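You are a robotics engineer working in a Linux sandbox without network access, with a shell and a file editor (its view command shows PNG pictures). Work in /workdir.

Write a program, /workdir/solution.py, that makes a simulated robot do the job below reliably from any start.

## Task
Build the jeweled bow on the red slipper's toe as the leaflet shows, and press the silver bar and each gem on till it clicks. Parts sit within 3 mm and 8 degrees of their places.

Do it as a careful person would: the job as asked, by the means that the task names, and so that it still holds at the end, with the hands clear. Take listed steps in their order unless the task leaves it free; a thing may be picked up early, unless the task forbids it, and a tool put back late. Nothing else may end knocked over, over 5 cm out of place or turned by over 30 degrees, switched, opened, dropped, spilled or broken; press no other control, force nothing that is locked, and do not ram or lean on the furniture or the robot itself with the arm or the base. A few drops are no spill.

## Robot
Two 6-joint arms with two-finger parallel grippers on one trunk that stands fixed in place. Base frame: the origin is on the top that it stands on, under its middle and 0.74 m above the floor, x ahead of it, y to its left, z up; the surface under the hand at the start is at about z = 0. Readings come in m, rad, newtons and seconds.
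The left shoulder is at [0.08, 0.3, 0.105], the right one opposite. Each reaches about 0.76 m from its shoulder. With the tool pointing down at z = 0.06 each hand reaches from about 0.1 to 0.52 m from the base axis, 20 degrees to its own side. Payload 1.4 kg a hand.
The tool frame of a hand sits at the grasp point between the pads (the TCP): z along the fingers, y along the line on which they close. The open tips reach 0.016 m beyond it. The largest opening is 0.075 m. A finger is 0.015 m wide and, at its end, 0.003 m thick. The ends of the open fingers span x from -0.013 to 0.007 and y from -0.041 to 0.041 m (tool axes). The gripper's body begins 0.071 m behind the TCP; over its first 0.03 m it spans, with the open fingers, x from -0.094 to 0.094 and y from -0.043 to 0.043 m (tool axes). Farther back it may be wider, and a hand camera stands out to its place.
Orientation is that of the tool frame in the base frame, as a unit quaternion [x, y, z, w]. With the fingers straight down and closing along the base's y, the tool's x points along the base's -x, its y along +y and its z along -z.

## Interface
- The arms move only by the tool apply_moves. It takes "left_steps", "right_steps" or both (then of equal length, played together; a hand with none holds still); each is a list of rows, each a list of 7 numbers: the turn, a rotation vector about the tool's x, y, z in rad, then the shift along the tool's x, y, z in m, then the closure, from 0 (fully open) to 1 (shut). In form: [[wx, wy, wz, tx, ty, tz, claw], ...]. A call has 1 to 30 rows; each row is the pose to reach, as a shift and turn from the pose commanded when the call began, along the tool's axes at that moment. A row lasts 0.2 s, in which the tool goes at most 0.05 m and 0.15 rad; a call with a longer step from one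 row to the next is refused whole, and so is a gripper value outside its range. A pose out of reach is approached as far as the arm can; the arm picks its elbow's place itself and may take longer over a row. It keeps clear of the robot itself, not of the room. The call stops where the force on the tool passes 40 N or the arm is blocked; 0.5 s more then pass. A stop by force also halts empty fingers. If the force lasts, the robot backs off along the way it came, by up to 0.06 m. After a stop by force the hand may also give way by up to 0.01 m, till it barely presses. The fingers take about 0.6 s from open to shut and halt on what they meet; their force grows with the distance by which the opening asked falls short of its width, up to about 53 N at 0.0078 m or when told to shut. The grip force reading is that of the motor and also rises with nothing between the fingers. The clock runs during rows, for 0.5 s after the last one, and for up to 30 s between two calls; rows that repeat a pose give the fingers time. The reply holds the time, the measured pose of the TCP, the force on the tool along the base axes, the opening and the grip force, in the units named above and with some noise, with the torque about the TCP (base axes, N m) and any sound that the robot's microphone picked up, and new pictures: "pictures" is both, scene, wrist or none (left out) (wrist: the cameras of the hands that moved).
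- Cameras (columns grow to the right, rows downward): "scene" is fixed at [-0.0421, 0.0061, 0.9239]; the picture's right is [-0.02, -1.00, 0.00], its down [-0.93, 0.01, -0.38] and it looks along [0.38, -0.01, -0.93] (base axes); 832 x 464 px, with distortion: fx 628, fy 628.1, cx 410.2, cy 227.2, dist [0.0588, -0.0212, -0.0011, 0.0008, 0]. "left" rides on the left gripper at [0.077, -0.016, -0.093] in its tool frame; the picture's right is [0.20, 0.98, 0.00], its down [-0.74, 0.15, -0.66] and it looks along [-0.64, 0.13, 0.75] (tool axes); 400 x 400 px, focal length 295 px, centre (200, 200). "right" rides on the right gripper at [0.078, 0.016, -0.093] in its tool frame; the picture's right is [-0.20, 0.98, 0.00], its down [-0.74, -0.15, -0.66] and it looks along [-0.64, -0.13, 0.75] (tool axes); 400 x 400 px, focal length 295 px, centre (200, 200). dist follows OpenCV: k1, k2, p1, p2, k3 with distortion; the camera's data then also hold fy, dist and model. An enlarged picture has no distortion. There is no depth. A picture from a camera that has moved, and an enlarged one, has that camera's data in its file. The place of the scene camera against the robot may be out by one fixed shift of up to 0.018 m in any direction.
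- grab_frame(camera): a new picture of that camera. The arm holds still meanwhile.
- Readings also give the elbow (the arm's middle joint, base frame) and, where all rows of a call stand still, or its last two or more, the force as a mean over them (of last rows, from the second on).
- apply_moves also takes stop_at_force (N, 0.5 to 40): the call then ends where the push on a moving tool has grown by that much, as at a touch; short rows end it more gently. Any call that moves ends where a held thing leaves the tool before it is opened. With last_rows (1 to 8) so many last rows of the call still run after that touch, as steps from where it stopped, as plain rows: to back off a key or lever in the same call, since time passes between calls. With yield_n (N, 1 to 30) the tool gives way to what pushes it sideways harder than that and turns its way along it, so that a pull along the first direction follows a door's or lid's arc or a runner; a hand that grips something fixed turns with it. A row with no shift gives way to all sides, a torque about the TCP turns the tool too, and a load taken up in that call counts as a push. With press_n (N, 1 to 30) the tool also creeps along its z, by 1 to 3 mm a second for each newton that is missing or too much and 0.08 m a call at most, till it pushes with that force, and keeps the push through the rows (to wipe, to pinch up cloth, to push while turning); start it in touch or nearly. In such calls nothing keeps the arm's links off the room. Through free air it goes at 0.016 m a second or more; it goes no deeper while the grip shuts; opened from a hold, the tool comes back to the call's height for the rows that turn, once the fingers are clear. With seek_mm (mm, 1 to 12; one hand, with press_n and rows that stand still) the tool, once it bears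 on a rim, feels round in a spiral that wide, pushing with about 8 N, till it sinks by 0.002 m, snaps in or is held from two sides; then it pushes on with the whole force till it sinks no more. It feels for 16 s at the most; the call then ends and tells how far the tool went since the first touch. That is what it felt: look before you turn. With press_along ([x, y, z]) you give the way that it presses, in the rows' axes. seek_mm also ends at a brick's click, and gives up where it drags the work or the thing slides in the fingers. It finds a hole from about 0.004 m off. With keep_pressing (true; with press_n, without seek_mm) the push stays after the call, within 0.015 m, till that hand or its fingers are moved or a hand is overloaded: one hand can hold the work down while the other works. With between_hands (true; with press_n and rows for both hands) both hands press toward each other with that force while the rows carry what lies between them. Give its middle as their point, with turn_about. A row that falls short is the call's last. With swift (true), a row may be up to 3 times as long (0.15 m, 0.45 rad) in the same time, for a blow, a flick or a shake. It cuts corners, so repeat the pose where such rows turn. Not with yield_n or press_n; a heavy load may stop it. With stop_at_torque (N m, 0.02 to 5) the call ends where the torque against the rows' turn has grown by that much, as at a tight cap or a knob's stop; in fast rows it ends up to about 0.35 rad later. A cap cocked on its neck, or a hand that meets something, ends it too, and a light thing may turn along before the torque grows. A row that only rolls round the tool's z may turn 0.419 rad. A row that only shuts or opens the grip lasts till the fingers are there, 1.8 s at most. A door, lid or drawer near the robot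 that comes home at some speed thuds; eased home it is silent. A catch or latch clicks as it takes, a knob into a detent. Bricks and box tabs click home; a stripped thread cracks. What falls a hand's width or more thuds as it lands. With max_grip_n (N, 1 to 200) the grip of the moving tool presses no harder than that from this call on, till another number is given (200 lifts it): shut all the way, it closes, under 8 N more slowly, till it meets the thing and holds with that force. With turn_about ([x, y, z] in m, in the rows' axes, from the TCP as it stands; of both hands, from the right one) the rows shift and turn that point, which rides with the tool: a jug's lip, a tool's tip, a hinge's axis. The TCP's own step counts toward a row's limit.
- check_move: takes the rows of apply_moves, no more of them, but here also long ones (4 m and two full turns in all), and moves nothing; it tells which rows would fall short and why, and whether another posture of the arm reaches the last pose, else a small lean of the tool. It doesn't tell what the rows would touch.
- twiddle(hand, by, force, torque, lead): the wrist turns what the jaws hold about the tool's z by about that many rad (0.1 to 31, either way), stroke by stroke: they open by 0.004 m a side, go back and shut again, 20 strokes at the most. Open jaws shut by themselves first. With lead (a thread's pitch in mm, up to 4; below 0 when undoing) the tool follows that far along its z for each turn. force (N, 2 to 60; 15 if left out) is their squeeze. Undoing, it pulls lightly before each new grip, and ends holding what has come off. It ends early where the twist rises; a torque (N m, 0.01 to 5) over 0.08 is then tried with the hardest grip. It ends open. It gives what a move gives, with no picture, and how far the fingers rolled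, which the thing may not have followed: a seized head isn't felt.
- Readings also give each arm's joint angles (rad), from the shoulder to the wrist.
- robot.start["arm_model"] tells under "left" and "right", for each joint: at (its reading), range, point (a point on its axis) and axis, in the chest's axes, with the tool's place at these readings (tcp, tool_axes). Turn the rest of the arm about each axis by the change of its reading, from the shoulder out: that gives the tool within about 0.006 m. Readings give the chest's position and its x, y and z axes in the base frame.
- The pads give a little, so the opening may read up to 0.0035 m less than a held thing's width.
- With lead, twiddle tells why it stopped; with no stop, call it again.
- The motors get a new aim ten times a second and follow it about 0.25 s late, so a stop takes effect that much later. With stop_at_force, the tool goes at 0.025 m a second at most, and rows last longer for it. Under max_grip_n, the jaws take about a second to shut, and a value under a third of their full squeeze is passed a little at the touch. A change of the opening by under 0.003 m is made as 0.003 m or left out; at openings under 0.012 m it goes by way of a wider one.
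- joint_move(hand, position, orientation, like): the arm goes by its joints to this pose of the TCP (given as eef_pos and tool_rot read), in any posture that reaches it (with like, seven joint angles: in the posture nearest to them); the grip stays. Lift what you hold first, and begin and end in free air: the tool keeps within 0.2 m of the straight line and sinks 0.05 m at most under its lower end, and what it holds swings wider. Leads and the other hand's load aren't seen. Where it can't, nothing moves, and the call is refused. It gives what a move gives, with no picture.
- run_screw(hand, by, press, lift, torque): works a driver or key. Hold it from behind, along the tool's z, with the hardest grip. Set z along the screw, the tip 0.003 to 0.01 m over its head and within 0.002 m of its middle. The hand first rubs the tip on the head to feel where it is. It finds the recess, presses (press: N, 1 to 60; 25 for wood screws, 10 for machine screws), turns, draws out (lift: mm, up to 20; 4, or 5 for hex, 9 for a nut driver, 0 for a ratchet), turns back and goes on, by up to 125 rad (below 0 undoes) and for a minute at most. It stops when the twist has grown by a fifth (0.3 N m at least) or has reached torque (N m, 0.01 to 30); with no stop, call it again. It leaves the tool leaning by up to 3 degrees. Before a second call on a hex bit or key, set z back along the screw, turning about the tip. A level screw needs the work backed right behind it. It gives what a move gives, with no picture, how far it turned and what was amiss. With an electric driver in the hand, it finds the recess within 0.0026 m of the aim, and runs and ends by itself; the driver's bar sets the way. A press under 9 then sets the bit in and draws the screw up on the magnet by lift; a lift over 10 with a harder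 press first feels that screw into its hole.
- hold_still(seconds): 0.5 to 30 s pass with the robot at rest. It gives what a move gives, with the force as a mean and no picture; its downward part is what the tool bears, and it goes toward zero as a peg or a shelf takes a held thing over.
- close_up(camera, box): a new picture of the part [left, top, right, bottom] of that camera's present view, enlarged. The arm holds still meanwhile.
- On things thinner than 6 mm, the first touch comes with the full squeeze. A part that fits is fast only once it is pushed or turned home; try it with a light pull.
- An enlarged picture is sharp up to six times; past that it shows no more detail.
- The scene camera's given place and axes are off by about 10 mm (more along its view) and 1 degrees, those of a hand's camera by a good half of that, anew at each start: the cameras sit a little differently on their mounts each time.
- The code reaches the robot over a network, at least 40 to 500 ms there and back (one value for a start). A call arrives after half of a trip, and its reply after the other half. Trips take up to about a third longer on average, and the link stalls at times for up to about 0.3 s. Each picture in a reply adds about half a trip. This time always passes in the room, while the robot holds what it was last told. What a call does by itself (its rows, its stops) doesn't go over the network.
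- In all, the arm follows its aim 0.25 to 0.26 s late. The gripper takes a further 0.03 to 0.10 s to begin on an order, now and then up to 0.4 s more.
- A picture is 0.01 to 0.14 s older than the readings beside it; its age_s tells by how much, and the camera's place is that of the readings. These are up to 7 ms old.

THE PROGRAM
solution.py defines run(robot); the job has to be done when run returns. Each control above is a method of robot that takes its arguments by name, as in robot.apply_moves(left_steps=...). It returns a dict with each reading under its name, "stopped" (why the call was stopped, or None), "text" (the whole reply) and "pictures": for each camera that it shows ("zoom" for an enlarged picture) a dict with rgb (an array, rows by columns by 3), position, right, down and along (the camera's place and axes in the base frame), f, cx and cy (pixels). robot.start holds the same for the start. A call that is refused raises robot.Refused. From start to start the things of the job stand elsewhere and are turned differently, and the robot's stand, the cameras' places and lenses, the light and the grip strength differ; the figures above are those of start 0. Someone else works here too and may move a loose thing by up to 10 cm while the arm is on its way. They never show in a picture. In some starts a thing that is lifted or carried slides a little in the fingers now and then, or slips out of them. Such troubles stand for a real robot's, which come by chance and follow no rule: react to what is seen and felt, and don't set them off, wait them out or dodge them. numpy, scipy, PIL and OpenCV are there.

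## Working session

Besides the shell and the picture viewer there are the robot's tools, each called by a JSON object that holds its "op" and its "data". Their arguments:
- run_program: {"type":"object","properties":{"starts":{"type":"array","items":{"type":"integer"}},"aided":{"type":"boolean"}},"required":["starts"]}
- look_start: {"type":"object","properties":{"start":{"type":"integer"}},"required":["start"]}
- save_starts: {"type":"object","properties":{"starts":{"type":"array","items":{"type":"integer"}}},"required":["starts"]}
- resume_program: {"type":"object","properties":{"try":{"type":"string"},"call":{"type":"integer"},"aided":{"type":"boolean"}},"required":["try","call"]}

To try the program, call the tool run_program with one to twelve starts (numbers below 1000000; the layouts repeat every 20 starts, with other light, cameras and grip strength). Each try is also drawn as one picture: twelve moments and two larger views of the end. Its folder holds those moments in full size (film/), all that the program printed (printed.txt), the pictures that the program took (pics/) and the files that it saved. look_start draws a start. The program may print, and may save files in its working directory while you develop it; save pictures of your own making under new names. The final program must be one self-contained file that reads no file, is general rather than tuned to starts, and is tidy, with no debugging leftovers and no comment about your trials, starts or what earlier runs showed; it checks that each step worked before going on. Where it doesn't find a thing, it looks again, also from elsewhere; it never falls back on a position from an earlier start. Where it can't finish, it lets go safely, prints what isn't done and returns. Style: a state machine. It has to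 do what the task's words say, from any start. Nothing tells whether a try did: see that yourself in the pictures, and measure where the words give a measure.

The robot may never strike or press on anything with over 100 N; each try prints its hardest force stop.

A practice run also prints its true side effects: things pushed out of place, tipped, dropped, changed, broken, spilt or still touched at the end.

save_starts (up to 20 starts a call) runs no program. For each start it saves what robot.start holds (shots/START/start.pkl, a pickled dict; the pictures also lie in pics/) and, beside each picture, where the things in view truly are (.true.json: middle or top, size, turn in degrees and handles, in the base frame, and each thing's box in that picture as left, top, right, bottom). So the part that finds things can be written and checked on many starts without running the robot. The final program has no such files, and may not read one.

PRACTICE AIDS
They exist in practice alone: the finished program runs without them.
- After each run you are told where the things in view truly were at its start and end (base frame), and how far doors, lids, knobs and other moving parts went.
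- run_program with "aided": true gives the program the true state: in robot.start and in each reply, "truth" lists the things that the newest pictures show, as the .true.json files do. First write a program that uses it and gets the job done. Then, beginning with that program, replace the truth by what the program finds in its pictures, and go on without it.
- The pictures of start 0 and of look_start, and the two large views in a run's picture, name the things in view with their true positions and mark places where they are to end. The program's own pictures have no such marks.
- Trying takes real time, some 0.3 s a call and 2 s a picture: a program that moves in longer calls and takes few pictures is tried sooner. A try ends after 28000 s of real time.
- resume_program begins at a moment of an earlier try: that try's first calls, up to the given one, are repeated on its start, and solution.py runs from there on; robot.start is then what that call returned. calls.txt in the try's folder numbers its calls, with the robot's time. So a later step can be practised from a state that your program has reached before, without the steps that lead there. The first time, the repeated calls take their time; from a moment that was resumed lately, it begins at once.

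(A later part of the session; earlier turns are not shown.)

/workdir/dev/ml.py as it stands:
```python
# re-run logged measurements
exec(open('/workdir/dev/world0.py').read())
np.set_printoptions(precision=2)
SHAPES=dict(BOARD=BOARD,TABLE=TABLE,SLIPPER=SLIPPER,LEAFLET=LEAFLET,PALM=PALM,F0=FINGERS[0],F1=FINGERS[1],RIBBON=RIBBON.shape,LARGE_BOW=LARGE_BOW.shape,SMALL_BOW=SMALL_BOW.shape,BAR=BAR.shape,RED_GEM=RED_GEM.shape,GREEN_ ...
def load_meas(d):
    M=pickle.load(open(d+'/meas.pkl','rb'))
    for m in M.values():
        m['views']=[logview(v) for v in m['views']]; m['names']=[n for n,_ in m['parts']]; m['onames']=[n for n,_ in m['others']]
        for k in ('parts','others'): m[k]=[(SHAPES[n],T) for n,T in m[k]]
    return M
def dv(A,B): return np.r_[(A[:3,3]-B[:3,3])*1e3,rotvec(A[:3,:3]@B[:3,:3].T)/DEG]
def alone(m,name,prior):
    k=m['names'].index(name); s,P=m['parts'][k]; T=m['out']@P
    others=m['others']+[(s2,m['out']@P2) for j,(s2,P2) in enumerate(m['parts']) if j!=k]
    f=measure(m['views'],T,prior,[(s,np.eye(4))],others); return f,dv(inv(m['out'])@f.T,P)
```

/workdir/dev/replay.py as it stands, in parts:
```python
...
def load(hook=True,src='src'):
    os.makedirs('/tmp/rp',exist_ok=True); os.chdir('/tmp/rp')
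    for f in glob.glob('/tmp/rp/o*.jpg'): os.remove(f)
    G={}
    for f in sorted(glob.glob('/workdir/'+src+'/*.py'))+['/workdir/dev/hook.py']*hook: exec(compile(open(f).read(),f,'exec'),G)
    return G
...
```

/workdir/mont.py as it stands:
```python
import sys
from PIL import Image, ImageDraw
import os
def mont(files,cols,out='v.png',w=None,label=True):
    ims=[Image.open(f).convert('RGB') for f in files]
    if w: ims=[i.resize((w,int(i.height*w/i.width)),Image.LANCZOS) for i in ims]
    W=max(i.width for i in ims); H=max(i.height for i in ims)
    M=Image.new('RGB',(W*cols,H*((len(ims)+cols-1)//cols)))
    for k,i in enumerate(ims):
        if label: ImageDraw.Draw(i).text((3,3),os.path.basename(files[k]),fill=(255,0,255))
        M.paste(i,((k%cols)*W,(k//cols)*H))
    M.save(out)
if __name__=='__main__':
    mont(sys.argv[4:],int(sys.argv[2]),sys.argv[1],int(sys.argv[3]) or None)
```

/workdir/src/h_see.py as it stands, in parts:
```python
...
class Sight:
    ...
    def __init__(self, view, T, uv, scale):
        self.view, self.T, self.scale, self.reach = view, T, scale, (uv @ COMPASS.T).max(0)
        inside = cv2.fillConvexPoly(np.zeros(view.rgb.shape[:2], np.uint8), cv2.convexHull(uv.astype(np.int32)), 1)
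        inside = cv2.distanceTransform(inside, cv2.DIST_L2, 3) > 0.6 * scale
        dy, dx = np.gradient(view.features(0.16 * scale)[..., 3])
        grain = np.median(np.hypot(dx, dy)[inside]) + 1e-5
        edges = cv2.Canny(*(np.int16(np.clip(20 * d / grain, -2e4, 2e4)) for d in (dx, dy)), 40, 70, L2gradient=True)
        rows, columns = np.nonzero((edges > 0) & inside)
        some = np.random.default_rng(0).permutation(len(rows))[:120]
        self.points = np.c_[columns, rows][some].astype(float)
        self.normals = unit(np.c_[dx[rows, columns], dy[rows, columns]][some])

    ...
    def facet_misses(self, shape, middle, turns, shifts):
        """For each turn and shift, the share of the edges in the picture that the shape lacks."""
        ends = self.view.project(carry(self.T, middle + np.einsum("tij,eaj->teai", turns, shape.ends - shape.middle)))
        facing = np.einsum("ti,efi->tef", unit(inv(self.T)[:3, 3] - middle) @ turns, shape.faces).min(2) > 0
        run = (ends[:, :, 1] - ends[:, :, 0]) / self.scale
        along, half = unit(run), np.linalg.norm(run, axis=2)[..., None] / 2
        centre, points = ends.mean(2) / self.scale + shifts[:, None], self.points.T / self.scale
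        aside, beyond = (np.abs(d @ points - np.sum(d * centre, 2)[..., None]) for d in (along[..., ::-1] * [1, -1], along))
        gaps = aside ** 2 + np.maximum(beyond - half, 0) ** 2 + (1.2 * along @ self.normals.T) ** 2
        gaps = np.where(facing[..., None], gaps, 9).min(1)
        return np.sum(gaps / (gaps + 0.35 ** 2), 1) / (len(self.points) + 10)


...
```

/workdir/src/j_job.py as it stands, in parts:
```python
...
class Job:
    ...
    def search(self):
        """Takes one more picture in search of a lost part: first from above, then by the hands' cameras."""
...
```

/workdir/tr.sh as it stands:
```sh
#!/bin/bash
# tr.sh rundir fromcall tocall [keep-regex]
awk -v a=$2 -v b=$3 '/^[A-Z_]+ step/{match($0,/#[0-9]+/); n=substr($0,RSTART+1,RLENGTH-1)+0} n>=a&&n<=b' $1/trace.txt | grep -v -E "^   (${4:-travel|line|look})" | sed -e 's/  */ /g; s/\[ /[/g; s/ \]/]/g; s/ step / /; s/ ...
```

```bash
cd /workdir && cp src/h_see.py /tmp/h0.py && for th in "40, 70" "60, 100" "80, 140" "100, 200"; do for sg in 0.35 0.25; do sed -e "s/40, 70, L2/$th, L2/; s/gaps + 0.35 \*\* 2/gaps + $sg ** 2/" /tmp/h0.py > src/h_see.py; python3 dev/t14.py runs/018_start4 runs/017_start9 | grep -v -E "^(79|81|83) " | awk -v t="$th $sg" '/next/{m=substr($11,2)+0; if($0~/<<<</) m=-m; s+=m; n++; a[n]=m; q+=$8} END{asort(a); print t, "mean",s/n,"miss",q/n,"low",a[1],a[2],a[3],a[4],a[5],a[6]}'; done; done; cp /tmp/h0.py src/h_see.py; ./tr.sh runs/018_start4 205 286 | cut -c1-110
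```

```text
40, 70 0.35 mean 3.10203 miss 3.40305 low 0 0.06 0.1 0.13 0.14 0.14
40, 70 0.25 mean 3.08153 miss 3.48983 low 0 0.07 0.08 0.11 0.12 0.12
60, 100 0.35 mean 3.14356 miss 3.33407 low 0 0.11 0.12 0.18 0.19 0.2
60, 100 0.25 mean 3.12356 miss 3.42475 low 0 0.05 0.12 0.18 0.18 0.18
80, 140 0.35 mean 3.16695 miss 3.31712 low 0 0.11 0.13 0.16 0.21 0.21
80, 140 0.25 mean 3.14542 miss 3.40831 low 0 0.05 0.12 0.16 0.17 0.19
100, 200 0.35 mean 3.17831 miss 3.31339 low -0.02 0 0.1 0.13 0.16 0.16
100, 200 0.25 mean 3.15508 miss 3.40271 low -0.05 0 0.11 0.13 0.13 0.13
BRING 5 #206
ALIGN 5 #207
 settle #208 l to [-62.5 16.2 116.0] off [0.0 0.2 0.3 -0.0 -0.1 -0.2] F [1.2 -0.4 -0.5] w 12.3 
 held o104 0.7 114 moved [0.1 -0.1 -0.1 0.1 -0.7 -0.8] at [-0.5 -0.1 21.0]
 stack o105 0.9 156 plate [-62.1 -0.1 0.2]
 settle #211 l to [-62.1 15.8 110.7] off [0.8 -0.3 0.0 0.0 -0.0 0.0] F [1.7 0.3 0.5] w 12.3 
INSERT 5 #211
 feel #212 r 0.7 [-0.4 0.2 -1.5 -0.2 0.0 0.1] F [-3.2 0.4 0.9]
PRESS 5 #212
 push #213 [-0.3 -1.8 -1.4 -0.5 -0.1 -0.0] F [-0.4 0.5 10.5] w 12.3 
 push #214 [-0.3 -2.2 -2.4 -0.6 -0.3 0.1] F [1.2 0. 18.1] w 12.3 
 push #215 [-1.7 -3.8 -5.3 -0.8 0.1 -0.] F [1. 3.1 22.7] w 12.3 
 push #216 [-2.1 -4.5 -7.4 -1.0 0.2 0.1] F [-0.6 4.5 29.8] w 12.3 
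 push #217 [-0.1 -0.9 0.2 -0.2 -0.5 0.0] F [-4. 0.6 -1.8] w 12.3 
INSERT 5 #217
 feel #218 r 1.5 [-0.2 -0.3 -1.2 -0.0 0.3 0.1] F [-0.4 -1. 2.5]
PRESS 5 #218
 push #219 [-0.4 -1.3 -1.7 -0.6 0.0 0.1] F [-0.2 0.5 10.1] w 12.3 
 push #220 [-0.2 -3.3 -2.5 -0.8 -0.0 0.0] F [-0.4 3. 17.5] w 12.3 
 push #221 [-1.3 -3.6 -5.4 -1.1 0.2 0.2] F [0.6 3.1 23.5] w 12.3 
 push #222 [-2.3 -3.9 -7.5 -1.4 0.4 0.5] F [0.2 2.1 29.8] w 12.3 
 push #223 [-0.4 0.2 0.0 -0.2 -0.5 0.4] F [0. -0.6 0.3] w 12.3 
INSERT 5 #223
 feel #224 r 2.3 [-0.1 -1.2 -1.5 0.0 0.4 -0.0] F [1.6 -0.5 2.7]
PRESS 5 #224
 push #225 [-0.4 -0.9 -1.4 -0.5 -0.0 0.3] F [-1.6 1.3 9.9] w 12.3 
 push #226 [-0.3 -2.6 -2.2 -0.7 -0.1 0.2] F [-2.3 2.1 16.4] w 12.3 
 push #227 [-1.1 -3.4 -4.6 -0.8 0.4 0.3] F [0.2 1.7 22.] w 12.3 
 push #228 [-2.3 -3.6 -7.2 -1.1 0.7 0.7] F [-0.6 3.7 29.5] w 12.3 
 push #229 [-0.2 -0.3 0.4 -0.1 -0.4 0.5] F [-1.1 1.3 0.] w 12.3 
RETRY 5 #229
ALIGN 5 #230
 settle #231 l to [-62.1 15.8 115.7] off [-0.5 -0.1 -0.0 -0.1 0.1 -0.1] F [-0.4 0.1 0.7] w 12.3 
 held o107 0.7 105 moved [0.1 -0.0 -0.2 0.1 -0.0 0.3] at [-0.4 -0.1 20.7]
 stack o108 0.8 152 plate [-62.3 -0.4 0.4]
 settle #234 l to [-62.3 15.5 110.5] off [-0.1 0.3 -0.1 -0.0 -0.1 0.1] F [-0.4 0.1 -0.6] w 12.3 
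INSERT 5 #234
 feel #235 r 0.7 [-0.3 -0.8 -1.2 -0.0 0.3 -0.] F [-2.2 1.6 0.]
PRESS 5 #235
 push #236 [0.1 -2.0 -1.4 -0.6 0.0 -0.0] F [1.1 1.8 10.3] w 12.3 
 push #237 [0.1 -2.3 -2.6 -0.8 -0.0 0.0] F [0.5 0.8 17.7] w 12.3 
 push #238 [-1.4 -2.8 -5.0 -1.0 0.4 0.1] F [0.3 2.7 23.6] w 12.3 
 push #239 [-2.0 -3.1 -7.5 -1.2 0.7 0.3] F [1. 3.3 29.4] w 12.3 
 push #240 [-0.1 0.1 0.3 -0.1 -0.4 0.1] F [-0.7 2.1 -0.1] w 12.3 
INSERT 5 #240
 feel #241 r 1.5 [-0.3 -0.2 -1.2 -0.1 0.5 -0.0] F [-1.4 0.7 1.4]
PRESS 5 #241
 push #242 [0.0 -1.8 -1.2 -0.5 -0.0 0.2] F [2.5 0.5 12.2] w 12.3 
 push #243 [-0.0 -3.3 -2.4 -0.8 0.1 0.1] F [0.5 1.7 17.4] w 12.3 
 push #244 [-1.1 -3.5 -4.5 -1.0 0.4 0.2] F [-0.1 2. 22.6] w 12.3 
 push #245 [-2. -4.1 -7.4 -1.1 0.9 0.4] F [-1. 3. 28.6] w 12.3 
 push #246 [0.2 -0.9 -0.1 -0.2 -0.2 0.2] F [-3.1 0.7 -0.1] w 12.3 
INSERT 5 #246
 feel #247 r 2.3 [0.0 -0.2 -1.5 -0.1 0.6 0.1] F [-0.3 0. 2.2]
PRESS 5 #247
 push #248 [-0.2 -2.1 -1.4 -0.7 0.3 0.0] F [-1.9 1.2 9.6] w 12.3 
 push #249 [-0.4 -3.4 -2.2 -0.8 0.3 0.0] F [-0.2 2.1 17.7] w 12.3 
 push #250 [-1.4 -3.8 -4.5 -1.0 0.6 0.0] F [0.6 1.7 22.5] w 12.3 
 push #251 [-2.2 -4.0 -7.2 -1.4 0.9 0.4] F [1. 2.6 29.] w 12.3 
 push #252 [-0.3 -0.7 0.5 -0.2 -0.2 0.2] F [-1.8 0.5 -0.7] w 12.3 
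RELEASE 5 #252
CHECK 5 #254
 settle #255 l to [-62.3 15.5 133.5] off [-0.1 0.1 0.3 0.1 -0.0 0.1] F [-0.1 0.5 -0.5] w 60.2 
 stack o110 0.9 229 plate [-62.7 -1.1 0.2]
 thing o111 green gem 0.7 74 moved [0. -1.2 0.0 -2.2 -1.7 0.1] at [-62.6 18.0 92.7] tilt 3 yaw 136
TAMP 5 #256
 settle #259 l to [-62.8 20.1 121.6] off [0.6 -0.2 0.6 -0.1 -0.1 -0.2] F [0.9 -0.5 -0.2] w 0.0 
 settle #260 l to [-62.8 20.1 113.6] off [-0.2 -0.2 3.4 0.1 -0.4 -0.0] F [-1.9 -0.3 1.8] w 0.0 
 push #261 [-0.9 -3.0 -2.6 -1.1 0.3 0.1] F [-0.1 0.6 9.7] w 0.0 
 push #262 [-1.4 -4.0 -3.7 -1.1 0.4 0.1] F [0.2 2.3 17.6] w 0.0 
 push #263 [-1.6 -5.4 -6.9 -1.2 0.8 -0.0] F [0.6 1.8 21.5] w 0.0 
 push #264 [-2.8 -5.9 -8.9 -1.1 1.2 -0.0] F [-0.5 2.1 29.2] w 0.0 
 push #265 [-0.0 -0.9 -0.0 0.1 -0.1 -0.0] F [1.1 -1.8 2.2] w 0.0 
 !! Trouble('the green gem does not click')
RECOVER 5 #266
LOCATE 5 #266
 thing o113 green gem 0.7 115 moved [-0.0 1.2 -0. -0.0 0.0 0.2] at [-62.8 18.5 94.2] tilt 0 yaw 136
THINK 5 #269
 plan left cost 0.0 tool x [0.0 -1. 0.] z [-0. -0. -1.] open 24 seat x [0. -1. 0.] 0.3s
APPROACH 5 #269
 thing o115 green gem 0.6 91 moved [0.2 0.7 -0.0 0.0 0.0 -0.7] at [-62.6 18.5 94.2] tilt 0 yaw 135
PICK 5 #271
 settle #272 l to [-62.6 18.5 108.2] off [0.2 0.5 -0.1 0.0 0.1 0.0] F [2. -0.3 0.3] w 23.8 
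BRING 5 #274
ALIGN 5 #275
 settle #276 l to [-62.7 18.3 115.2] off [-0.6 -0.7 -0.1 0.0 0.2 -0.3] F [-1.9 -0.2 -0.6] w 12.3 
 held o117 0.7 114 moved [0.2 -0.1 0.8 -0.1 1.2 -1.0] at [0.4 -0.1 20.9]
 held o118 0.6 82 moved [-2.3 0.4 3.5 -1.0 -8.7 -2.0] at [-2.2 0.4 23.7]
 stack o119 0.8 211 plate [-62.7 -1.1 0.1]
 settle #279 l to [-62.9 18.1 111.] off [0.4 0.1 0.4 0.0 -0.0 0.0] F [1.6 -1. 0.6] w 12.3 
INSERT 5 #279
 feel #280 r 0.7 [-0.7 1. -1.0 0.3 0.1 0.1] F [0.7 0.4 3.]
PRESS 5 #280
 push #281 [-1.2 -0.1 -1.3 0.0 0.3 -0.1] F [0.6 -0.2 11.4] w 12.3 
 push #282 [-1.3 0.0 -2.9 0.2 0.5 -0.0] F [2.1 1.8 18.] w 12.3 snap
 push #283 [0.2 -0.8 -0.9 -0.1 -0.0 0.1] F [1.4 -0.5 1.1] w 12.3 
RELEASE 5 #283
LOCATE 6 #285
 gem_pose green gem 1 mid [3.3 -273.5 17.6] tilt 0 az 0 miss 0.06
 thing o121 green gem 0.9 203 moved [-0.0 -0.2 -0. -0.0 0.0 3.0] at [3.2 -273.8 17.8] tilt 0 yaw 18
```

```bash
cd /workdir && sed -i 's/40, 70, L2/80, 140, L2/' src/h_see.py && cat > dev/tru.py <<'EOF'
# tru.py run a b : truth of things near the stack when it changes
import sys,pickle,numpy as np
d,a,b=sys.argv[1],int(sys.argv[2]),int(sys.argv[3]); pat=sys.argv[4] if len(sys.argv)>4 else 'gem|bar|slipper'
import re
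L=pickle.load(open(d+'/log.pkl','rb')); B=[t for e in L for t in e['reply'].get('truth') or [] if 'board' in t['name']][0]['centre']; last={}
for e in L[a-1:b]:
    out=[]
    for t in e['reply'].get('truth') or []:
        c=np.round((np.array(t['centre'])-[B[0],B[1],0])*1e3).astype(int)
        if re.search(pat,t['name']) and (c[2]>40 or len(sys.argv)>5):
            out.append('%s%d(%d %d %d y%.0f t%d)'%(t['name'][:3],t['size'][0]*1e3,*c,t['yaw'],t['tilt']))
    new=[o for o in out if o not in last]
    if out: last=set(out)
    if new: print(e['n'],' '.join(new),e['reply'].get('heard') or '')
EOF
python3 dev/tru.py runs/018_start4 205 412
```

```text
205 set92(-62 -1 85 y-90 t0) squ16(-62 -1 92 y180 t0) fla82(0 0 48 y-89 t0) 
207 rou14(-67 17 116 y135 t1) 
208 rou14(-62 19 102 y135 t0) 
211 rou14(-61 19 97 y135 t1) 
212 squ16(-62 0 92 y180 t0) rou14(-62 19 94 y135 t1) fla82(0 0 48 y-90 t0) 
214 rou14(-62 19 93 y135 t1) 
215 rou14(-63 19 93 y135 t1) 
216 set92(-63 -1 85 y-90 t0) squ16(-62 -1 92 y180 t0) 
217 set92(-62 -1 85 y-90 t0) rou14(-63 19 94 y135 t1) 
218 rou14(-62 19 94 y135 t1) 
219 rou14(-63 19 94 y135 t1) 
220 set92(-63 -1 85 y-90 t0) rou14(-63 19 93 y135 t1) 
221 squ16(-63 -1 92 y180 t0) fla82(-1 0 48 y-89 t0) 
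222 rou14(-63 19 93 y135 t0) 
223 rou14(-63 19 94 y135 t1) 
226 fla82(-1 -1 48 y-89 t0) 
227 rou14(-63 19 93 y135 t1) 
228 rou14(-63 19 93 y136 t0) 
229 rou14(-63 19 94 y135 t1) 
230 rou14(-64 19 103 y135 t1) 
231 rou14(-63 19 101 y134 t1) 
234 rou14(-63 19 97 y135 t1) 
235 rou14(-63 19 94 y135 t1) fla82(-1 0 48 y-90 t0) 
237 rou14(-63 19 93 y135 t1) 
238 rou14(-63 19 93 y136 t0) 
239 fla82(-1 -1 48 y-90 t0) 
240 rou14(-63 19 94 y135 t1) 
243 rou14(-63 19 93 y135 t1) fla82(-1 -1 48 y-89 t0) 
244 rou14(-63 19 93 y136 t0) 
246 rou14(-63 19 94 y135 t0) 
247 rou14(-63 19 94 y135 t1) 
248 rou14(-63 19 93 y135 t1) 
250 rou14(-63 19 93 y136 t0) 
252 set92(-63 -2 85 y-90 t0) rou14(-63 18 94 y136 t0) 
253 rou14(-63 18 94 y135 t0) 
260 set92(-63 -1 85 y-90 t0) rou14(-63 18 94 y136 t0) 
261 rou14(-63 18 93 y136 t8) 
262 set92(-63 -2 85 y-90 t0) rou14(-63 18 93 y136 t9) 
263 rou14(-63 18 93 y137 t8) 
264 rou14(-63 18 93 y137 t7) 
265 squ16(-63 -2 92 y180 t0) rou14(-63 18 93 y136 t0) 
266 rou14(-63 18 94 y136 t0) 
274 rou14(-64 18 120 y136 t0) 
275 rou14(-62 18 117 y136 t0) 
276 rou14(-64 17 100 y135 t0) 
279 rou14(-63 18 97 y135 t1) 
280 squ16(-63 -1 92 y180 t0) rou14(-64 18 94 y135 t1) 
281 rou14(-64 18 93 y135 t1) 
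282 rou14(-64 18 92 y135 t1) snap
283 squ16(-63 -2 92 y180 t0) 
284 squ16(-63 -1 92 y180 t0) rou14(-63 18 92 y135 t0) 
292 rou14(2 -273 41 y-132 t2) 
293 rou14(-63 -22 116 y106 t1) 
295 rou14(-65 -18 102 y106 t1) 
297 rou14(-64 -18 102 y106 t1) 
298 rou14(-64 -20 97 y106 t1) 
299 set92(-63 -1 85 y-90 t0) rou14(-64 -21 94 y106 t0) 
300 rou14(-64 -21 93 y106 t0) 
301 fla82(-1 -1 48 y-90 t0) 
304 rou14(-63 19 92 y135 t0) rou14(-64 -20 93 y106 t0) fla82(-1 0 48 y-90 t0) 
305 rou14(-64 -21 94 y105 t0) 
306 rou14(-64 -21 93 y105 t1) 
307 rou14(-64 -21 93 y106 t1) 
309 rou14(-64 -21 93 y105 t1) 
310 rou14(-64 -21 94 y105 t1) 
311 rou14(-64 -21 94 y105 t0) 
312 rou14(-64 -21 93 y105 t1) 
313 rou14(-64 -21 93 y105 t0) 
314 rou14(-64 -20 93 y105 t0) 
315 squ16(-63 0 92 y180 t0) 
316 rou14(-63 -20 94 y105 t0) 
317 rou14(-63 -20 103 y105 t1) 
318 rou14(-64 -21 101 y106 t0) 
321 rou14(-62 -20 98 y105 t0) 
322 rou14(-63 -20 97 y105 t0) 
323 rou14(-64 -20 94 y105 t0) 
324 rou14(-64 -20 93 y106 t0) 
325 set92(-63 0 85 y-90 t0) squ16(-63 0 92 y179 t0) rou14(-64 -20 93 y105 t0) 
327 rou14(-63 19 92 y134 t0) 
328 rou14(-64 -20 94 y105 t0) 
329 rou14(-64 -20 94 y105 t1) 
330 rou14(-64 -20 93 y105 t1) 
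333 rou14(-64 -20 93 y105 t0) 
334 rou14(-64 -20 94 y105 t0) 
335 rou14(-64 -19 94 y105 t1) 
336 rou14(-64 -19 93 y105 t1) 
338 set92(-64 0 85 y-90 t0) rou14(-63 20 92 y134 t0) 
340 set92(-63 0 85 y-90 t0) rou14(-64 -19 94 y105 t0) 
349 set92(-64 0 85 y-90 t0) rou14(-64 -19 93 y105 t1) 
350 squ16(-64 0 92 y179 t0) rou14(-64 -19 92 y105 t1) snap
351 squ16(-63 0 92 y179 t0) rou14(-64 -19 92 y105 t0) 
359 rou13(60 -266 47 y163 t0) 
360 rou13(-62 35 118 y164 t1) 
361 rou13(-64 37 103 y164 t0) 
364 rou13(-64 39 97 y167 t7) 
365 rou13(-63 41 96 y167 t7) 
366 squ16(-64 0 92 y179 t0) fla82(-2 0 48 y-90 t0) 
367 rou13(-64 41 95 y167 t7) 
368 rou14(-64 20 92 y134 t0) rou14(-64 -19 92 y106 t0) rou13(-64 40 95 y167 t7) 
369 rou14(-64 -19 93 y106 t0) rou13(-64 40 95 y166 t6) 
370 rou14(-63 20 92 y134 t0) rou14(-64 -19 92 y106 t0) rou13(-64 40 96 y167 t6) 
371 rou13(-64 40 96 y167 t7) 
372 rou14(-64 20 92 y134 t0) rou13(-64 40 95 y167 t7) 
374 rou13(-64 40 95 y167 t6) 
375 rou14(-64 -19 93 y106 t0) 
376 rou14(-64 19 92 y134 t0) rou14(-64 -20 92 y106 t0) rou13(-64 39 96 y167 t6) 
377 rou13(-64 40 96 y167 t6) 
378 rou13(-64 40 95 y167 t6) 
381 rou14(-64 19 92 y135 t0) rou14(-64 -20 93 y106 t0) 
382 rou14(-64 19 92 y134 t0) rou14(-64 -20 92 y106 t0) rou13(-64 39 96 y167 t6) 
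383 rou13(-65 39 105 y167 t6) 
384 rou13(-64 39 102 y167 t6) 
387 rou13(-63 39 98 y167 t7) 
389 rou13(-64 40 96 y167 t6) 
390 rou13(-64 40 95 y168 t6) 
391 rou14(-64 19 92 y135 t0) rou13(-64 40 95 y167 t6) 
392 set92(-64 -1 85 y-90 t0) squ16(-64 0 92 y180 t0) 
393 rou14(-64 -20 93 y106 t0) rou13(-65 40 95 y167 t6) 
394 squ16(-64 -1 92 y179 t0) rou14(-64 -20 92 y106 t0) rou13(-64 40 95 y167 t6) 
395 rou13(-64 40 96 y167 t6) 
396 rou13(-65 40 95 y167 t6) 
397 squ16(-64 -1 92 y180 t0) 
398 fla82(-2 -1 48 y-90 t0) 
399 rou14(-64 -20 93 y106 t0) 
400 rou14(-64 18 92 y135 t0) rou14(-64 -21 92 y106 t0) rou13(-65 40 96 y167 t6) 
401 rou14(-64 19 92 y135 t0) rou14(-64 -20 92 y106 t0) rou13(-65 40 95 y167 t6) 
402 rou13(-65 40 95 y168 t6) 
403 rou13(-65 40 95 y168 t5) 
405 rou14(-64 -20 93 y106 t0) 
406 rou14(-64 18 92 y135 t0) rou14(-64 -21 92 y106 t0) rou13(-65 39 95 y167 t5) 
```

```bash
cd /workdir && R=runs/018_start4; grep -E "held o|stack o|thing o" $R/trace.txt | awk '{printf "%s %s ",$1,$2}' | grep -o -E "(held|stack|thing) o1[0-6][0-9]" | tr '\n' ' '; python3 mont.py v.png 4 450 $R/o104_*.jpg $R/o107_*.jpg $R/o111_*.jpg $R/o113_*.jpg $R/o115_*.jpg $R/o117_*.jpg $R/o125_*.jpg $R/o13[123]_t*.jpg
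```

```text
thing o100 thing o102 held o104 stack o105 held o107 stack o108 stack o110 thing o111 thing o113 thing o115 held o117 held o118 stack o119 thing o121 thing o123 held o125 held o126 stack o127 held o129 stack o130 stack o132 thing o133 thing o135 thing o137 held o139 held o140 stack o141 held o143 held o144 stack o145 stack o147 thing o148 thing o150 thing o152 thing o154 thing o156 thing o158 thing o160 held o162 thing o164 thing o166 thing o168 
```

View /workdir/v.png

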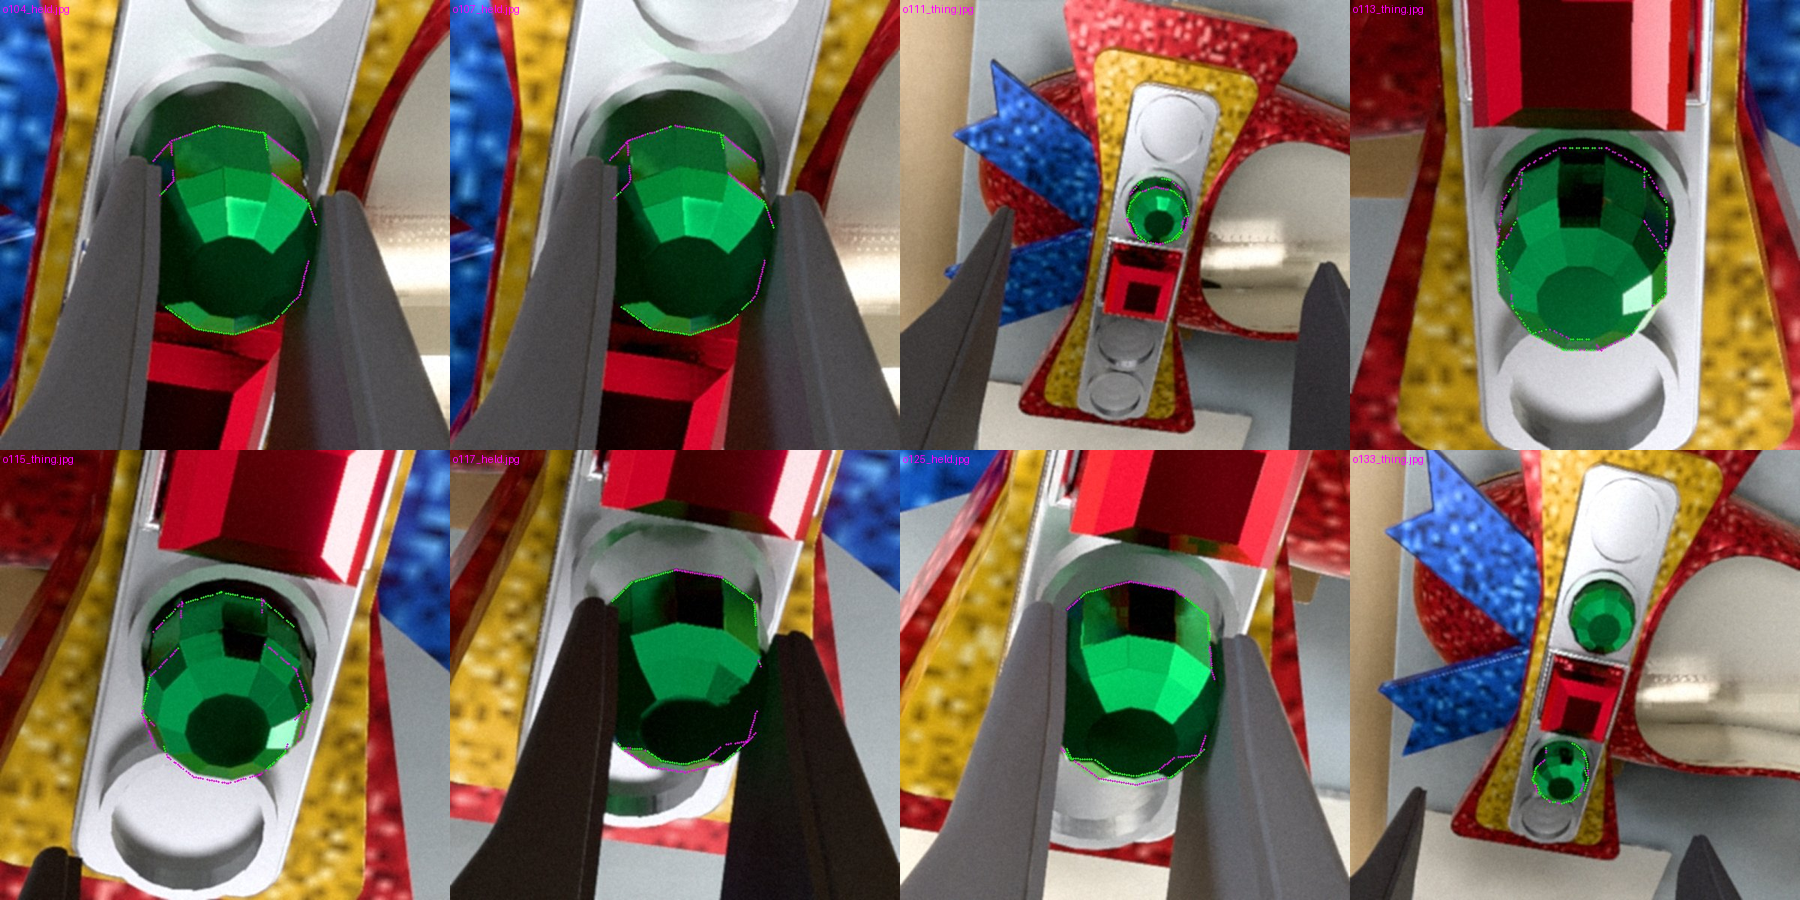

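```bash
cd /workdir && ./tr.sh runs/018_start4 289 410 "travel|line|look|  push" | cut -c1-130; grep -E "push #(30[0-3]|34[6-9]|35[01]|19[0-4]|46[2-9]|48[0-7]) " runs/018_start4/trace.txt | sed 's/  */ /g'; python3 - <<'EOF'
import pickle
for d in ('runs/017_start9','runs/018_start4'):
    L=pickle.load(open(d+'/log.pkl','rb')); print([ (e['n'],e['reply']['left_grip_force']) for e in L if e['reply'].get('heard')])
EOF
```

```text
PICK 6 #289
 settle #290 l to [3.0 -273.7 31.9] off [0.1 0.9 -1.1 0.1 0.1 -0.0] F [-3. 3.2 -1.5] w 23.4 
BRING 6 #292
ALIGN 6 #294
 settle #295 l to [-62.6 -21.3 114.4] off [-1.1 1.0 -0.2 0.2 0.2 0.3] F [-0.7 1.3 -1.6] w 12.3 
 held o125 0.6 113 moved [-0.0 0.2 -0.0 -0.2 0.0 0.9] at [0.7 0.2 19.3]
 held o126 0.3 48 moved [2.2 0.5 -0.2 1.7 17.3 10.3] at [2.9 0.5 19.1]
 stack o127 0.8 190 plate [-63.2 -1.4 -0.1]
 settle #298 l to [-63.3 -21.5 109.3] off [-0.1 0.6 -0.6 0.0 -0.0 0.1] F [-2.1 1.2 -1.7] w 12.3 
INSERT 6 #298
 feel #299 r 0.7 [0.0 -0.5 -2.1 -0.2 0.3 0.1] F [-1.6 1.5 1.1]
PRESS 6 #299
INSERT 6 #304
 feel #305 r 1.5 [0.4 -0.8 -1.9 0.3 0.4 -0.3] F [0.3 -0.5 3.]
PRESS 6 #305
INSERT 6 #310
 feel #311 r 2.3 [0.3 0. -1.9 0.0 0.6 -0.3] F [-2.2 0.6 0.4]
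PRESS 6 #311
RETRY 6 #316
ALIGN 6 #317
 settle #318 l to [-63.3 -21.5 114.3] off [0.4 -0.8 -0.9 -0.0 0.0 0.0] F [-1. 0.6 -1.1] w 12.3 
 held o129 0.8 142 moved [-0.0 0.0 0.0 0.0 -0.0 -0.2] at [0.6 0.2 19.4]
 stack o130 0.8 200 plate [-62.9 -0.7 -0.2]
 settle #321 l to [-63.2 -20.8 109.4] off [1.7 -0.1 0.2 -0.0 -0.2 -0.] F [1.2 0.4 0.7] w 12.3 
 settle #322 l to [-63.2 -20.8 109.4] off [0.5 0.0 0.1 -0.0 -0.1 -0.0] F [-0.2 -1. -0.7] w 12.3 
INSERT 6 #322
 feel #323 r 0.7 [-0.2 -0.6 -2.2 -0.2 0.3 0.0] F [-0.6 -0.3 1.8]
PRESS 6 #323
INSERT 6 #328
 feel #329 r 1.5 [0.0 -0.6 -1.8 0.0 0.4 -0.2] F [1.4 -0.6 1.4]
PRESS 6 #329
INSERT 6 #334
 feel #335 r 2.3 [0.1 -0.7 -2.0 -0.0 0.5 -0.2] F [2.2 -0.4 3.3]
PRESS 6 #335
RELEASE 6 #340
CHECK 6 #342
 settle #343 l to [-63.2 -20.8 132.4] off [-0.3 0.2 -0.4 0.1 0.1 -0.0] F [-1.2 0.5 -0.8] w 60.2 
 stack o132 0.8 204 plate [-63.1 -0.0 -0.4]
 thing o133 green gem 0.8 63 moved [-0.0 0.2 -0.1 0.9 -1.3 -0.5] at [-63.3 -20. 92.6] tilt 2 yaw -106
TAMP 6 #344
 settle #347 l to [-63.2 -19.4 121.] off [0.7 -0.4 0.4 -0.2 -0.1 -0.1] F [0.7 -0.1 0.7] w 0.0 
 settle #348 l to [-63.2 -19.4 113.] off [1.5 -0.0 3.1 0.0 -0.8 0.1] F [-0.1 0.5 1.4] w 0.0 
LOCATE 7 #352
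 gem_pose blue gem 1 mid [60.8 -266.4 17.6] tilt 0 az 0 miss 0.08
 thing o135 blue gem 0.9 198 moved [-0.0 0.2 0. 0.0 -0. 0.5] at [60.8 -266.2 17.8] tilt 0 yaw 13
THINK 7 #354
 plan left cost 0.0 tool x [0.0 1. 0.] z [0. 0. -1.] open 23 seat x [0.0 1. 0.] 0.3s
APPROACH 7 #354
 gem_pose blue gem 2 mid [61.1 -265.6 18.6] tilt 0 az 0 miss 0.08
 thing o137 blue gem 0.9 186 moved [0. -0.3 0.0 0.0 -0. -2.0] at [61.1 -266.0 17.8] tilt 0 yaw 13
PICK 7 #356
 settle #357 l to [61.1 -266.0 31.9] off [-0.3 1.4 -1.7 0.2 0.2 0.2] F [-1. 0.2 -0.4] w 22.6 
BRING 7 #359
ALIGN 7 #360
 settle #361 l to [-62.7 38.5 113.6] off [-0.8 0.7 0.0 -0.0 0.1 0.2] F [0.7 0.4 0.2] w 11.2 
 held o139 0.7 88 moved [-0.3 0.1 -0.4 0.0 2.3 1.6] at [-1.7 0.1 18.2]
 held o140 0.7 99 moved [0.3 -0.1 -0.6 2.1 6.9 2.6] at [-1.0 -0.1 18.]
 stack o141 0.8 117 plate [-63.1 1.4 -0.3]
 settle #364 l to [-63.5 41.7 107.7] off [-0.6 -0.1 -0.1 0.0 -0.0 -0.1] F [-1. 0.3 0.1] w 11.2 
INSERT 7 #364
 feel #365 r 0.7 [-0.0 0.7 -0.2 0.3 0.1 -0.1] F [-0.6 -0.1 2.3]
PRESS 7 #365
INSERT 7 #370
 feel #371 r 1.5 [0.0 0.1 -0.4 0.0 0.3 0.2] F [1.1 -0.6 3.9]
PRESS 7 #371
INSERT 7 #376
 feel #377 r 2.3 [-0.3 0.1 -0.5 -0.0 0.5 0.0] F [-2.4 -0.8 2.]
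PRESS 7 #377
RETRY 7 #382
ALIGN 7 #383
 settle #384 l to [-63.5 41.7 112.7] off [-0.2 -0.1 -0.6 -0.0 0.0 -0.0] F [0.5 0.1 -1.6] w 11.2 
 held o143 0.7 90 moved [0.0 0.0 -0.1 0.0 0.9 -0.0] at [-1.0 -0.0 17.8]
 held o144 0.6 74 moved [0.4 0.1 -0.4 2.0 1.0 25.7] at [-0.6 0.0 17.5]
 stack o145 0.8 101 plate [-63.3 1.0 -0.1]
 settle #387 l to [-63.9 41.6 107.5] off [1.1 -0.4 0.0 0.0 -0.0 -0.1] F [0.4 0.4 0.] w 11.2 
 settle #388 l to [-63.9 41.6 107.5] off [0.5 0.3 0.1 -0.1 -0.0 -0.0] F [-0.2 -0.3 -0.4] w 11.2 
INSERT 7 #388
 feel #389 r 0.7 [-0.2 0.6 -0.5 0.1 0.2 0.2] F [-0.8 -0.7 4.]
PRESS 7 #389
INSERT 7 #394
 feel #395 r 1.5 [-0.8 1.0 -0.7 -0. 0.2 0.2] F [-2.5 -2.5 -0.2]
PRESS 7 #395
INSERT 7 #400
 feel #401 r 2.3 [-0.7 1.2 -0.5 0.1 0.6 0.2] F [1.3 -0.8 4.1]
PRESS 7 #401
RELEASE 7 #406
CHECK 7 #408
 settle #409 l to [-63.9 41.6 130.5] off [-0.8 0.2 -0.5 0.1 0.1 0.1] F [-0.5 0.2 1.] w 60.2 
 stack o147 0.7 174 plate [-63.5 0.1 0.0]
 thing o148 blue gem 0.1 11 moved [0.7 -0.5 0.1 -0.0 1.1 1.2] at [-62.3 37.6 92.9] tilt 1 yaw 16
 !! Trouble('the blue gem does not lie in its seat')
RECOVER 7 #410
LOCATE 7 #410
 gem_pose blue gem 1 mid [-68.6 137.3 17.6] tilt 90 az 176 miss 0.11
 thing o150 blue gem 0.9 186 moved [0.0 -0.3 0. 0. -0.0 -1.1] at [-68.5 137.1 17.8] tilt 90 yaw -95
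 gem_pose blue gem 2 mid [-69.3 136.6 19.6] tilt 90 az 176 miss 0.27
 thing o152 blue gem 0.8 165 moved [-0.0 1.1 0.0 -0. -0.0 -1.7] at [-69.3 138.0 17.8] tilt 90 yaw -96
 push #192 [-1.05 -0.06 -1.16 -0.14 0.29 -0.01] F [ 0.1 -1.1 11.7] w 14.8 
 push #193 [-1.52 -1.06 -2.6 -0.38 0.21 -0.23] F [-0.6 -0.8 16.2] w 14.8 snap
 push #194 [-0.13 0.11 -0.54 0.02 -0.19 -0.24] F [-1.5 0. 0. ] w 14.8 pop
 push #300 [-0.58 0.22 -1.01 -0.06 0.23 0.05] F [ 0.1 -0.9 10.9] w 12.3 
 push #301 [-0.81 0.56 -1.76 0.02 0.47 0.29] F [-0.4 -0.9 17.6] w 12.3 
 push #302 [-2.44 0.96 -4.74 0.16 1.11 0.2 ] F [ 1. -2.2 22.6] w 12.3 
 push #303 [-2.6 1.15 -6.79 0.24 1.35 0.28] F [-1.7 -3.3 30.3] w 12.3 
 push #349 [-1.16 -0.45 -1.41 -0.31 0.3 0.17] F [-0.7 -1.4 10.3] w 0.0 
 push #350 [-1.79 -0.04 -3.1 -0.47 0.46 0.35] F [-0.5 -1.7 15.5] w 0.0 snap
 push #351 [-0.38 0.27 -0.98 -0.22 -0.1 0.29] F [-1. 0.3 -0.9] w 0.0 
 push #465 [-1.56 -1.37 -1.44 -0.11 0.38 0. ] F [-1.4 1.6 9.2] w 11.2 
 push #466 [-1.66 -2.15 -2.92 0.06 0.55 0.02] F [-0.5 2.7 16.3] w 11.2 snap
 push #467 [ 0.16 -1.93 -1.05 -0.26 -0.1 0.24] F [-0.6 -0.8 -1.5] w 11.2 
 push #484 [-0.53 2.08 -1.71 0.55 0.37 0.22] F [ 1. -1.4 9.8] w 11.2 
 push #485 [-0.92 2.87 -3.15 0.79 0.61 0.36] F [ 0.6 -2.7 17. ] w 11.2 snap
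 push #486 [ 0.33 0.49 -1.15 0.06 0.34 0.2 ] F [-1.7 -1. -0.2] w 11.2 
[(71, 54.1), (89, 54.0), (110, 53.6), (128, 54.1), (147, 54.0), (210, 54.1)]
[(72, 52.4), (193, 52.0), (194, 52.6), (195, 0.1), (282, 52.5), (350, 40.0), (466, 52.2), (485, 52.0)]
```

```bash
cd /workdir && python3 - <<'EOF'
import pickle
L=pickle.load(open('runs/018_start4/log.pkl','rb'))
for e in L[190:197]:
    r=e['reply']; print(e['n'],r.get('heard'),r['left_wrist_force'],r['left_width'],[ (t['centre'],t['foot_top_z']) for t in r['truth'] if 'square' in t['name']], [l for l in r['text'].split('\n') if 'hear' in l or 'sound' in l])
EOF
./tr.sh runs/018_start4 114 126 | cut -c1-130; ./tr.sh runs/018_start4 410 430 | cut -c1-130; python3 mont.py v.png 3 500 runs/018_start4/o0{58,59,60,61,62,63}_*.jpg
```

```text
191 None [1.2, -0.5, 3.7] 0.0148 [([0.297, 0.309, 0.094], [0.087, 0.1])] []
192 None [0.1, -1.1, 11.7] 0.0148 [([0.297, 0.309, 0.093], [0.087, 0.1])] []
193 snap [-0.6, -0.8, 16.2] 0.0148 [([0.298, 0.309, 0.092], [0.086, 0.099])] ['heard: snap']
194 pop [-1.5, 0.0, 0.0] 0.0148 [([0.298, 0.309, 0.093], [0.086, 0.099])] ['heard: pop']
195 snap [0.7, -0.1, -0.8] 0.0239 [([0.298, 0.309, 0.092], [0.086, 0.099])] ['heard: snap']
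196 None [-1.3, -0.3, -2.4] 0.0239 [([0.298, 0.309, 0.092], [0.086, 0.099])] []
197 None [1.3, 1.1, 1.0] 0.05 [([0.298, 0.309, 0.092], [0.086, 0.099])] []
THINK 4 #114
 plan left cost 19.4 tool x [-0.9 -0.2 -0.0] z [0.1 -0.3 -0.9] open 22 rest [-30.4 -155.2 16.4] tilt 5 0.3s
APPROACH 4 #114
 gem_pose red gem 1 mid [-27.0 -155.1 20.9] tilt 0 az 0 miss 0.05
 thing o055 red gem 0.9 227 moved [-0.3 -0.2 -0.0 -0.0 -0. -0.1] at [-27.4 -155.3 21.1] tilt 0 yaw 15
THINK 4 #116
 plan left cost 0.7 tool x [-0.9 -0.2 -0.1] z [0.1 0.0 -0.9] open 26 seat x [-0.9 0. -0.1] 0.1s
APPROACH 4 #116
 gem_pose red gem 2 mid [-28.5 -155.1 23.1] tilt 0 az 0 miss 0.07
 thing o057 red gem 0.9 171 moved [1.1 0.7 -0.0 -0.0 0.0 -0.4] at [-27.4 -154.3 21.1] tilt 0 yaw 15
PICK 4 #118
 settle #119 l to [-30.0 -155.0 35.5] off [0.6 0.1 0.8 0.0 -0.3 0.0] F [0.1 -0.7 -1.] w 25.8 
BRING 4 #121
ALIGN 4 #122
 settle #123 l to [-64.8 -0.5 116.5] off [-0.9 0.5 -0.1 0.1 0.0 0.1] F [0.5 0.6 -0.9] w 14.8 
 held o059 0.8 119 moved [-0.3 0.2 -0.8 0.4 -0.6 -0.2] at [1.1 0.2 20.7]
 stack o060 0.5 119 plate [-63.1 -1.1 -0.0]
 stack o061 0.4 117 plate [-64.7 -1.3 2.6]
 !! Trouble('the silver bar is not in view')
RECOVER 4 #125
SET_DOWN 4 #126
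 held o063 0.9 186 moved [1.2 -0.1 -0.7 -0.1 7.5 0.4] at [2.3 0.1 20.0]
 settle #129 l to [-30.7 -154.0 36.5] off [-0.6 0.4 0.2 0.1 0.0 -0.1] F [-1.6 1.8 -1.] w 14.8 
RECOVER 7 #410
LOCATE 7 #410
 gem_pose blue gem 1 mid [-68.6 137.3 17.6] tilt 90 az 176 miss 0.11
 thing o150 blue gem 0.9 186 moved [0.0 -0.3 0. 0. -0.0 -1.1] at [-68.5 137.1 17.8] tilt 90 yaw -95
 gem_pose blue gem 2 mid [-69.3 136.6 19.6] tilt 90 az 176 miss 0.27
 thing o152 blue gem 0.8 165 moved [-0.0 1.1 0.0 -0. -0.0 -1.7] at [-69.3 138.0 17.8] tilt 90 yaw -96
THINK 7 #414
 plan left cost 40.1 tool x [-0.7 0.0 -0.6] z [0.6 -0.0 -0.7] open 21 rest [-51.4 -175.8 17.2] tilt 15 0.3s
APPROACH 7 #414
 gem_pose blue gem 3 mid [-69.3 137.2 18.6] tilt 90 az 176 miss 0.26
 thing o154 blue gem 0.9 175 moved [1.5 -0.8 0.0 -0.0 -0.0 -3.3] at [-67.7 136.7 17.9] tilt 90 yaw -97
PICK 7 #416
 settle #417 l to [-77.8 138.0 28.5] off [1.0 3.4 1.0 0.6 -0.2 0.3] F [0.6 1.2 0.9] w 20.3 
 !! Trouble('the hand did not get the blue gem')
RECOVER 7 #418
LOCATE 7 #420
 gem_pose blue gem 3 mid [-69.6 136.2 19.4] tilt 90 az 176 miss 0.26
 thing o156 blue gem 0.9 201 moved [1.3 -2.5 0.0 0. 0.0 -1.5] at [-68.2 133.9 17.9] tilt 90 yaw -96
 gem_pose blue gem 3 mid [-68.3 135.4 17.8] tilt 90 az 176 miss 0.17
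 thing o158 blue gem 0.9 220 moved [-0.0 -1.1 0. 0. -0.0 -1.5] at [-68.3 134.4 17.8] tilt 90 yaw -95
THINK 7 #424
 plan left cost 35.9 tool x [-0.1 -1. -0.] z [0. 0. -1.] open 18 rest [-44.5 -178.1 22.1] tilt 90 0.3s
APPROACH 7 #424
 gem_pose blue gem 3 mid [-68.5 134.1 18.4] tilt 90 az 176 miss 0.11
 thing o160 blue gem 0.9 219 moved [0.0 0.0 0.0 0. -0.0 -1.7] at [-68.4 134.3 17.8] tilt 90 yaw -96
PICK 7 #426
 settle #427 l to [-68.4 134.3 30.3] off [0.1 -0.3 1.6 -0.0 -0.2 0.1] F [-1. 0. 0.9] w 18.6 
SET_DOWN 7 #429
 held o162 0.7 104 moved [-0.3 0.0 -1.1 0.3 11.2 -0.4] at [-0.7 -6.1 13.0]
 settle #432 l to [-50.2 -175.3 34.5] off [0.1 0.0 0.7 -0.0 0.1 0.2] F [-0.6 -0.1 -0.3] w 11.2 
```

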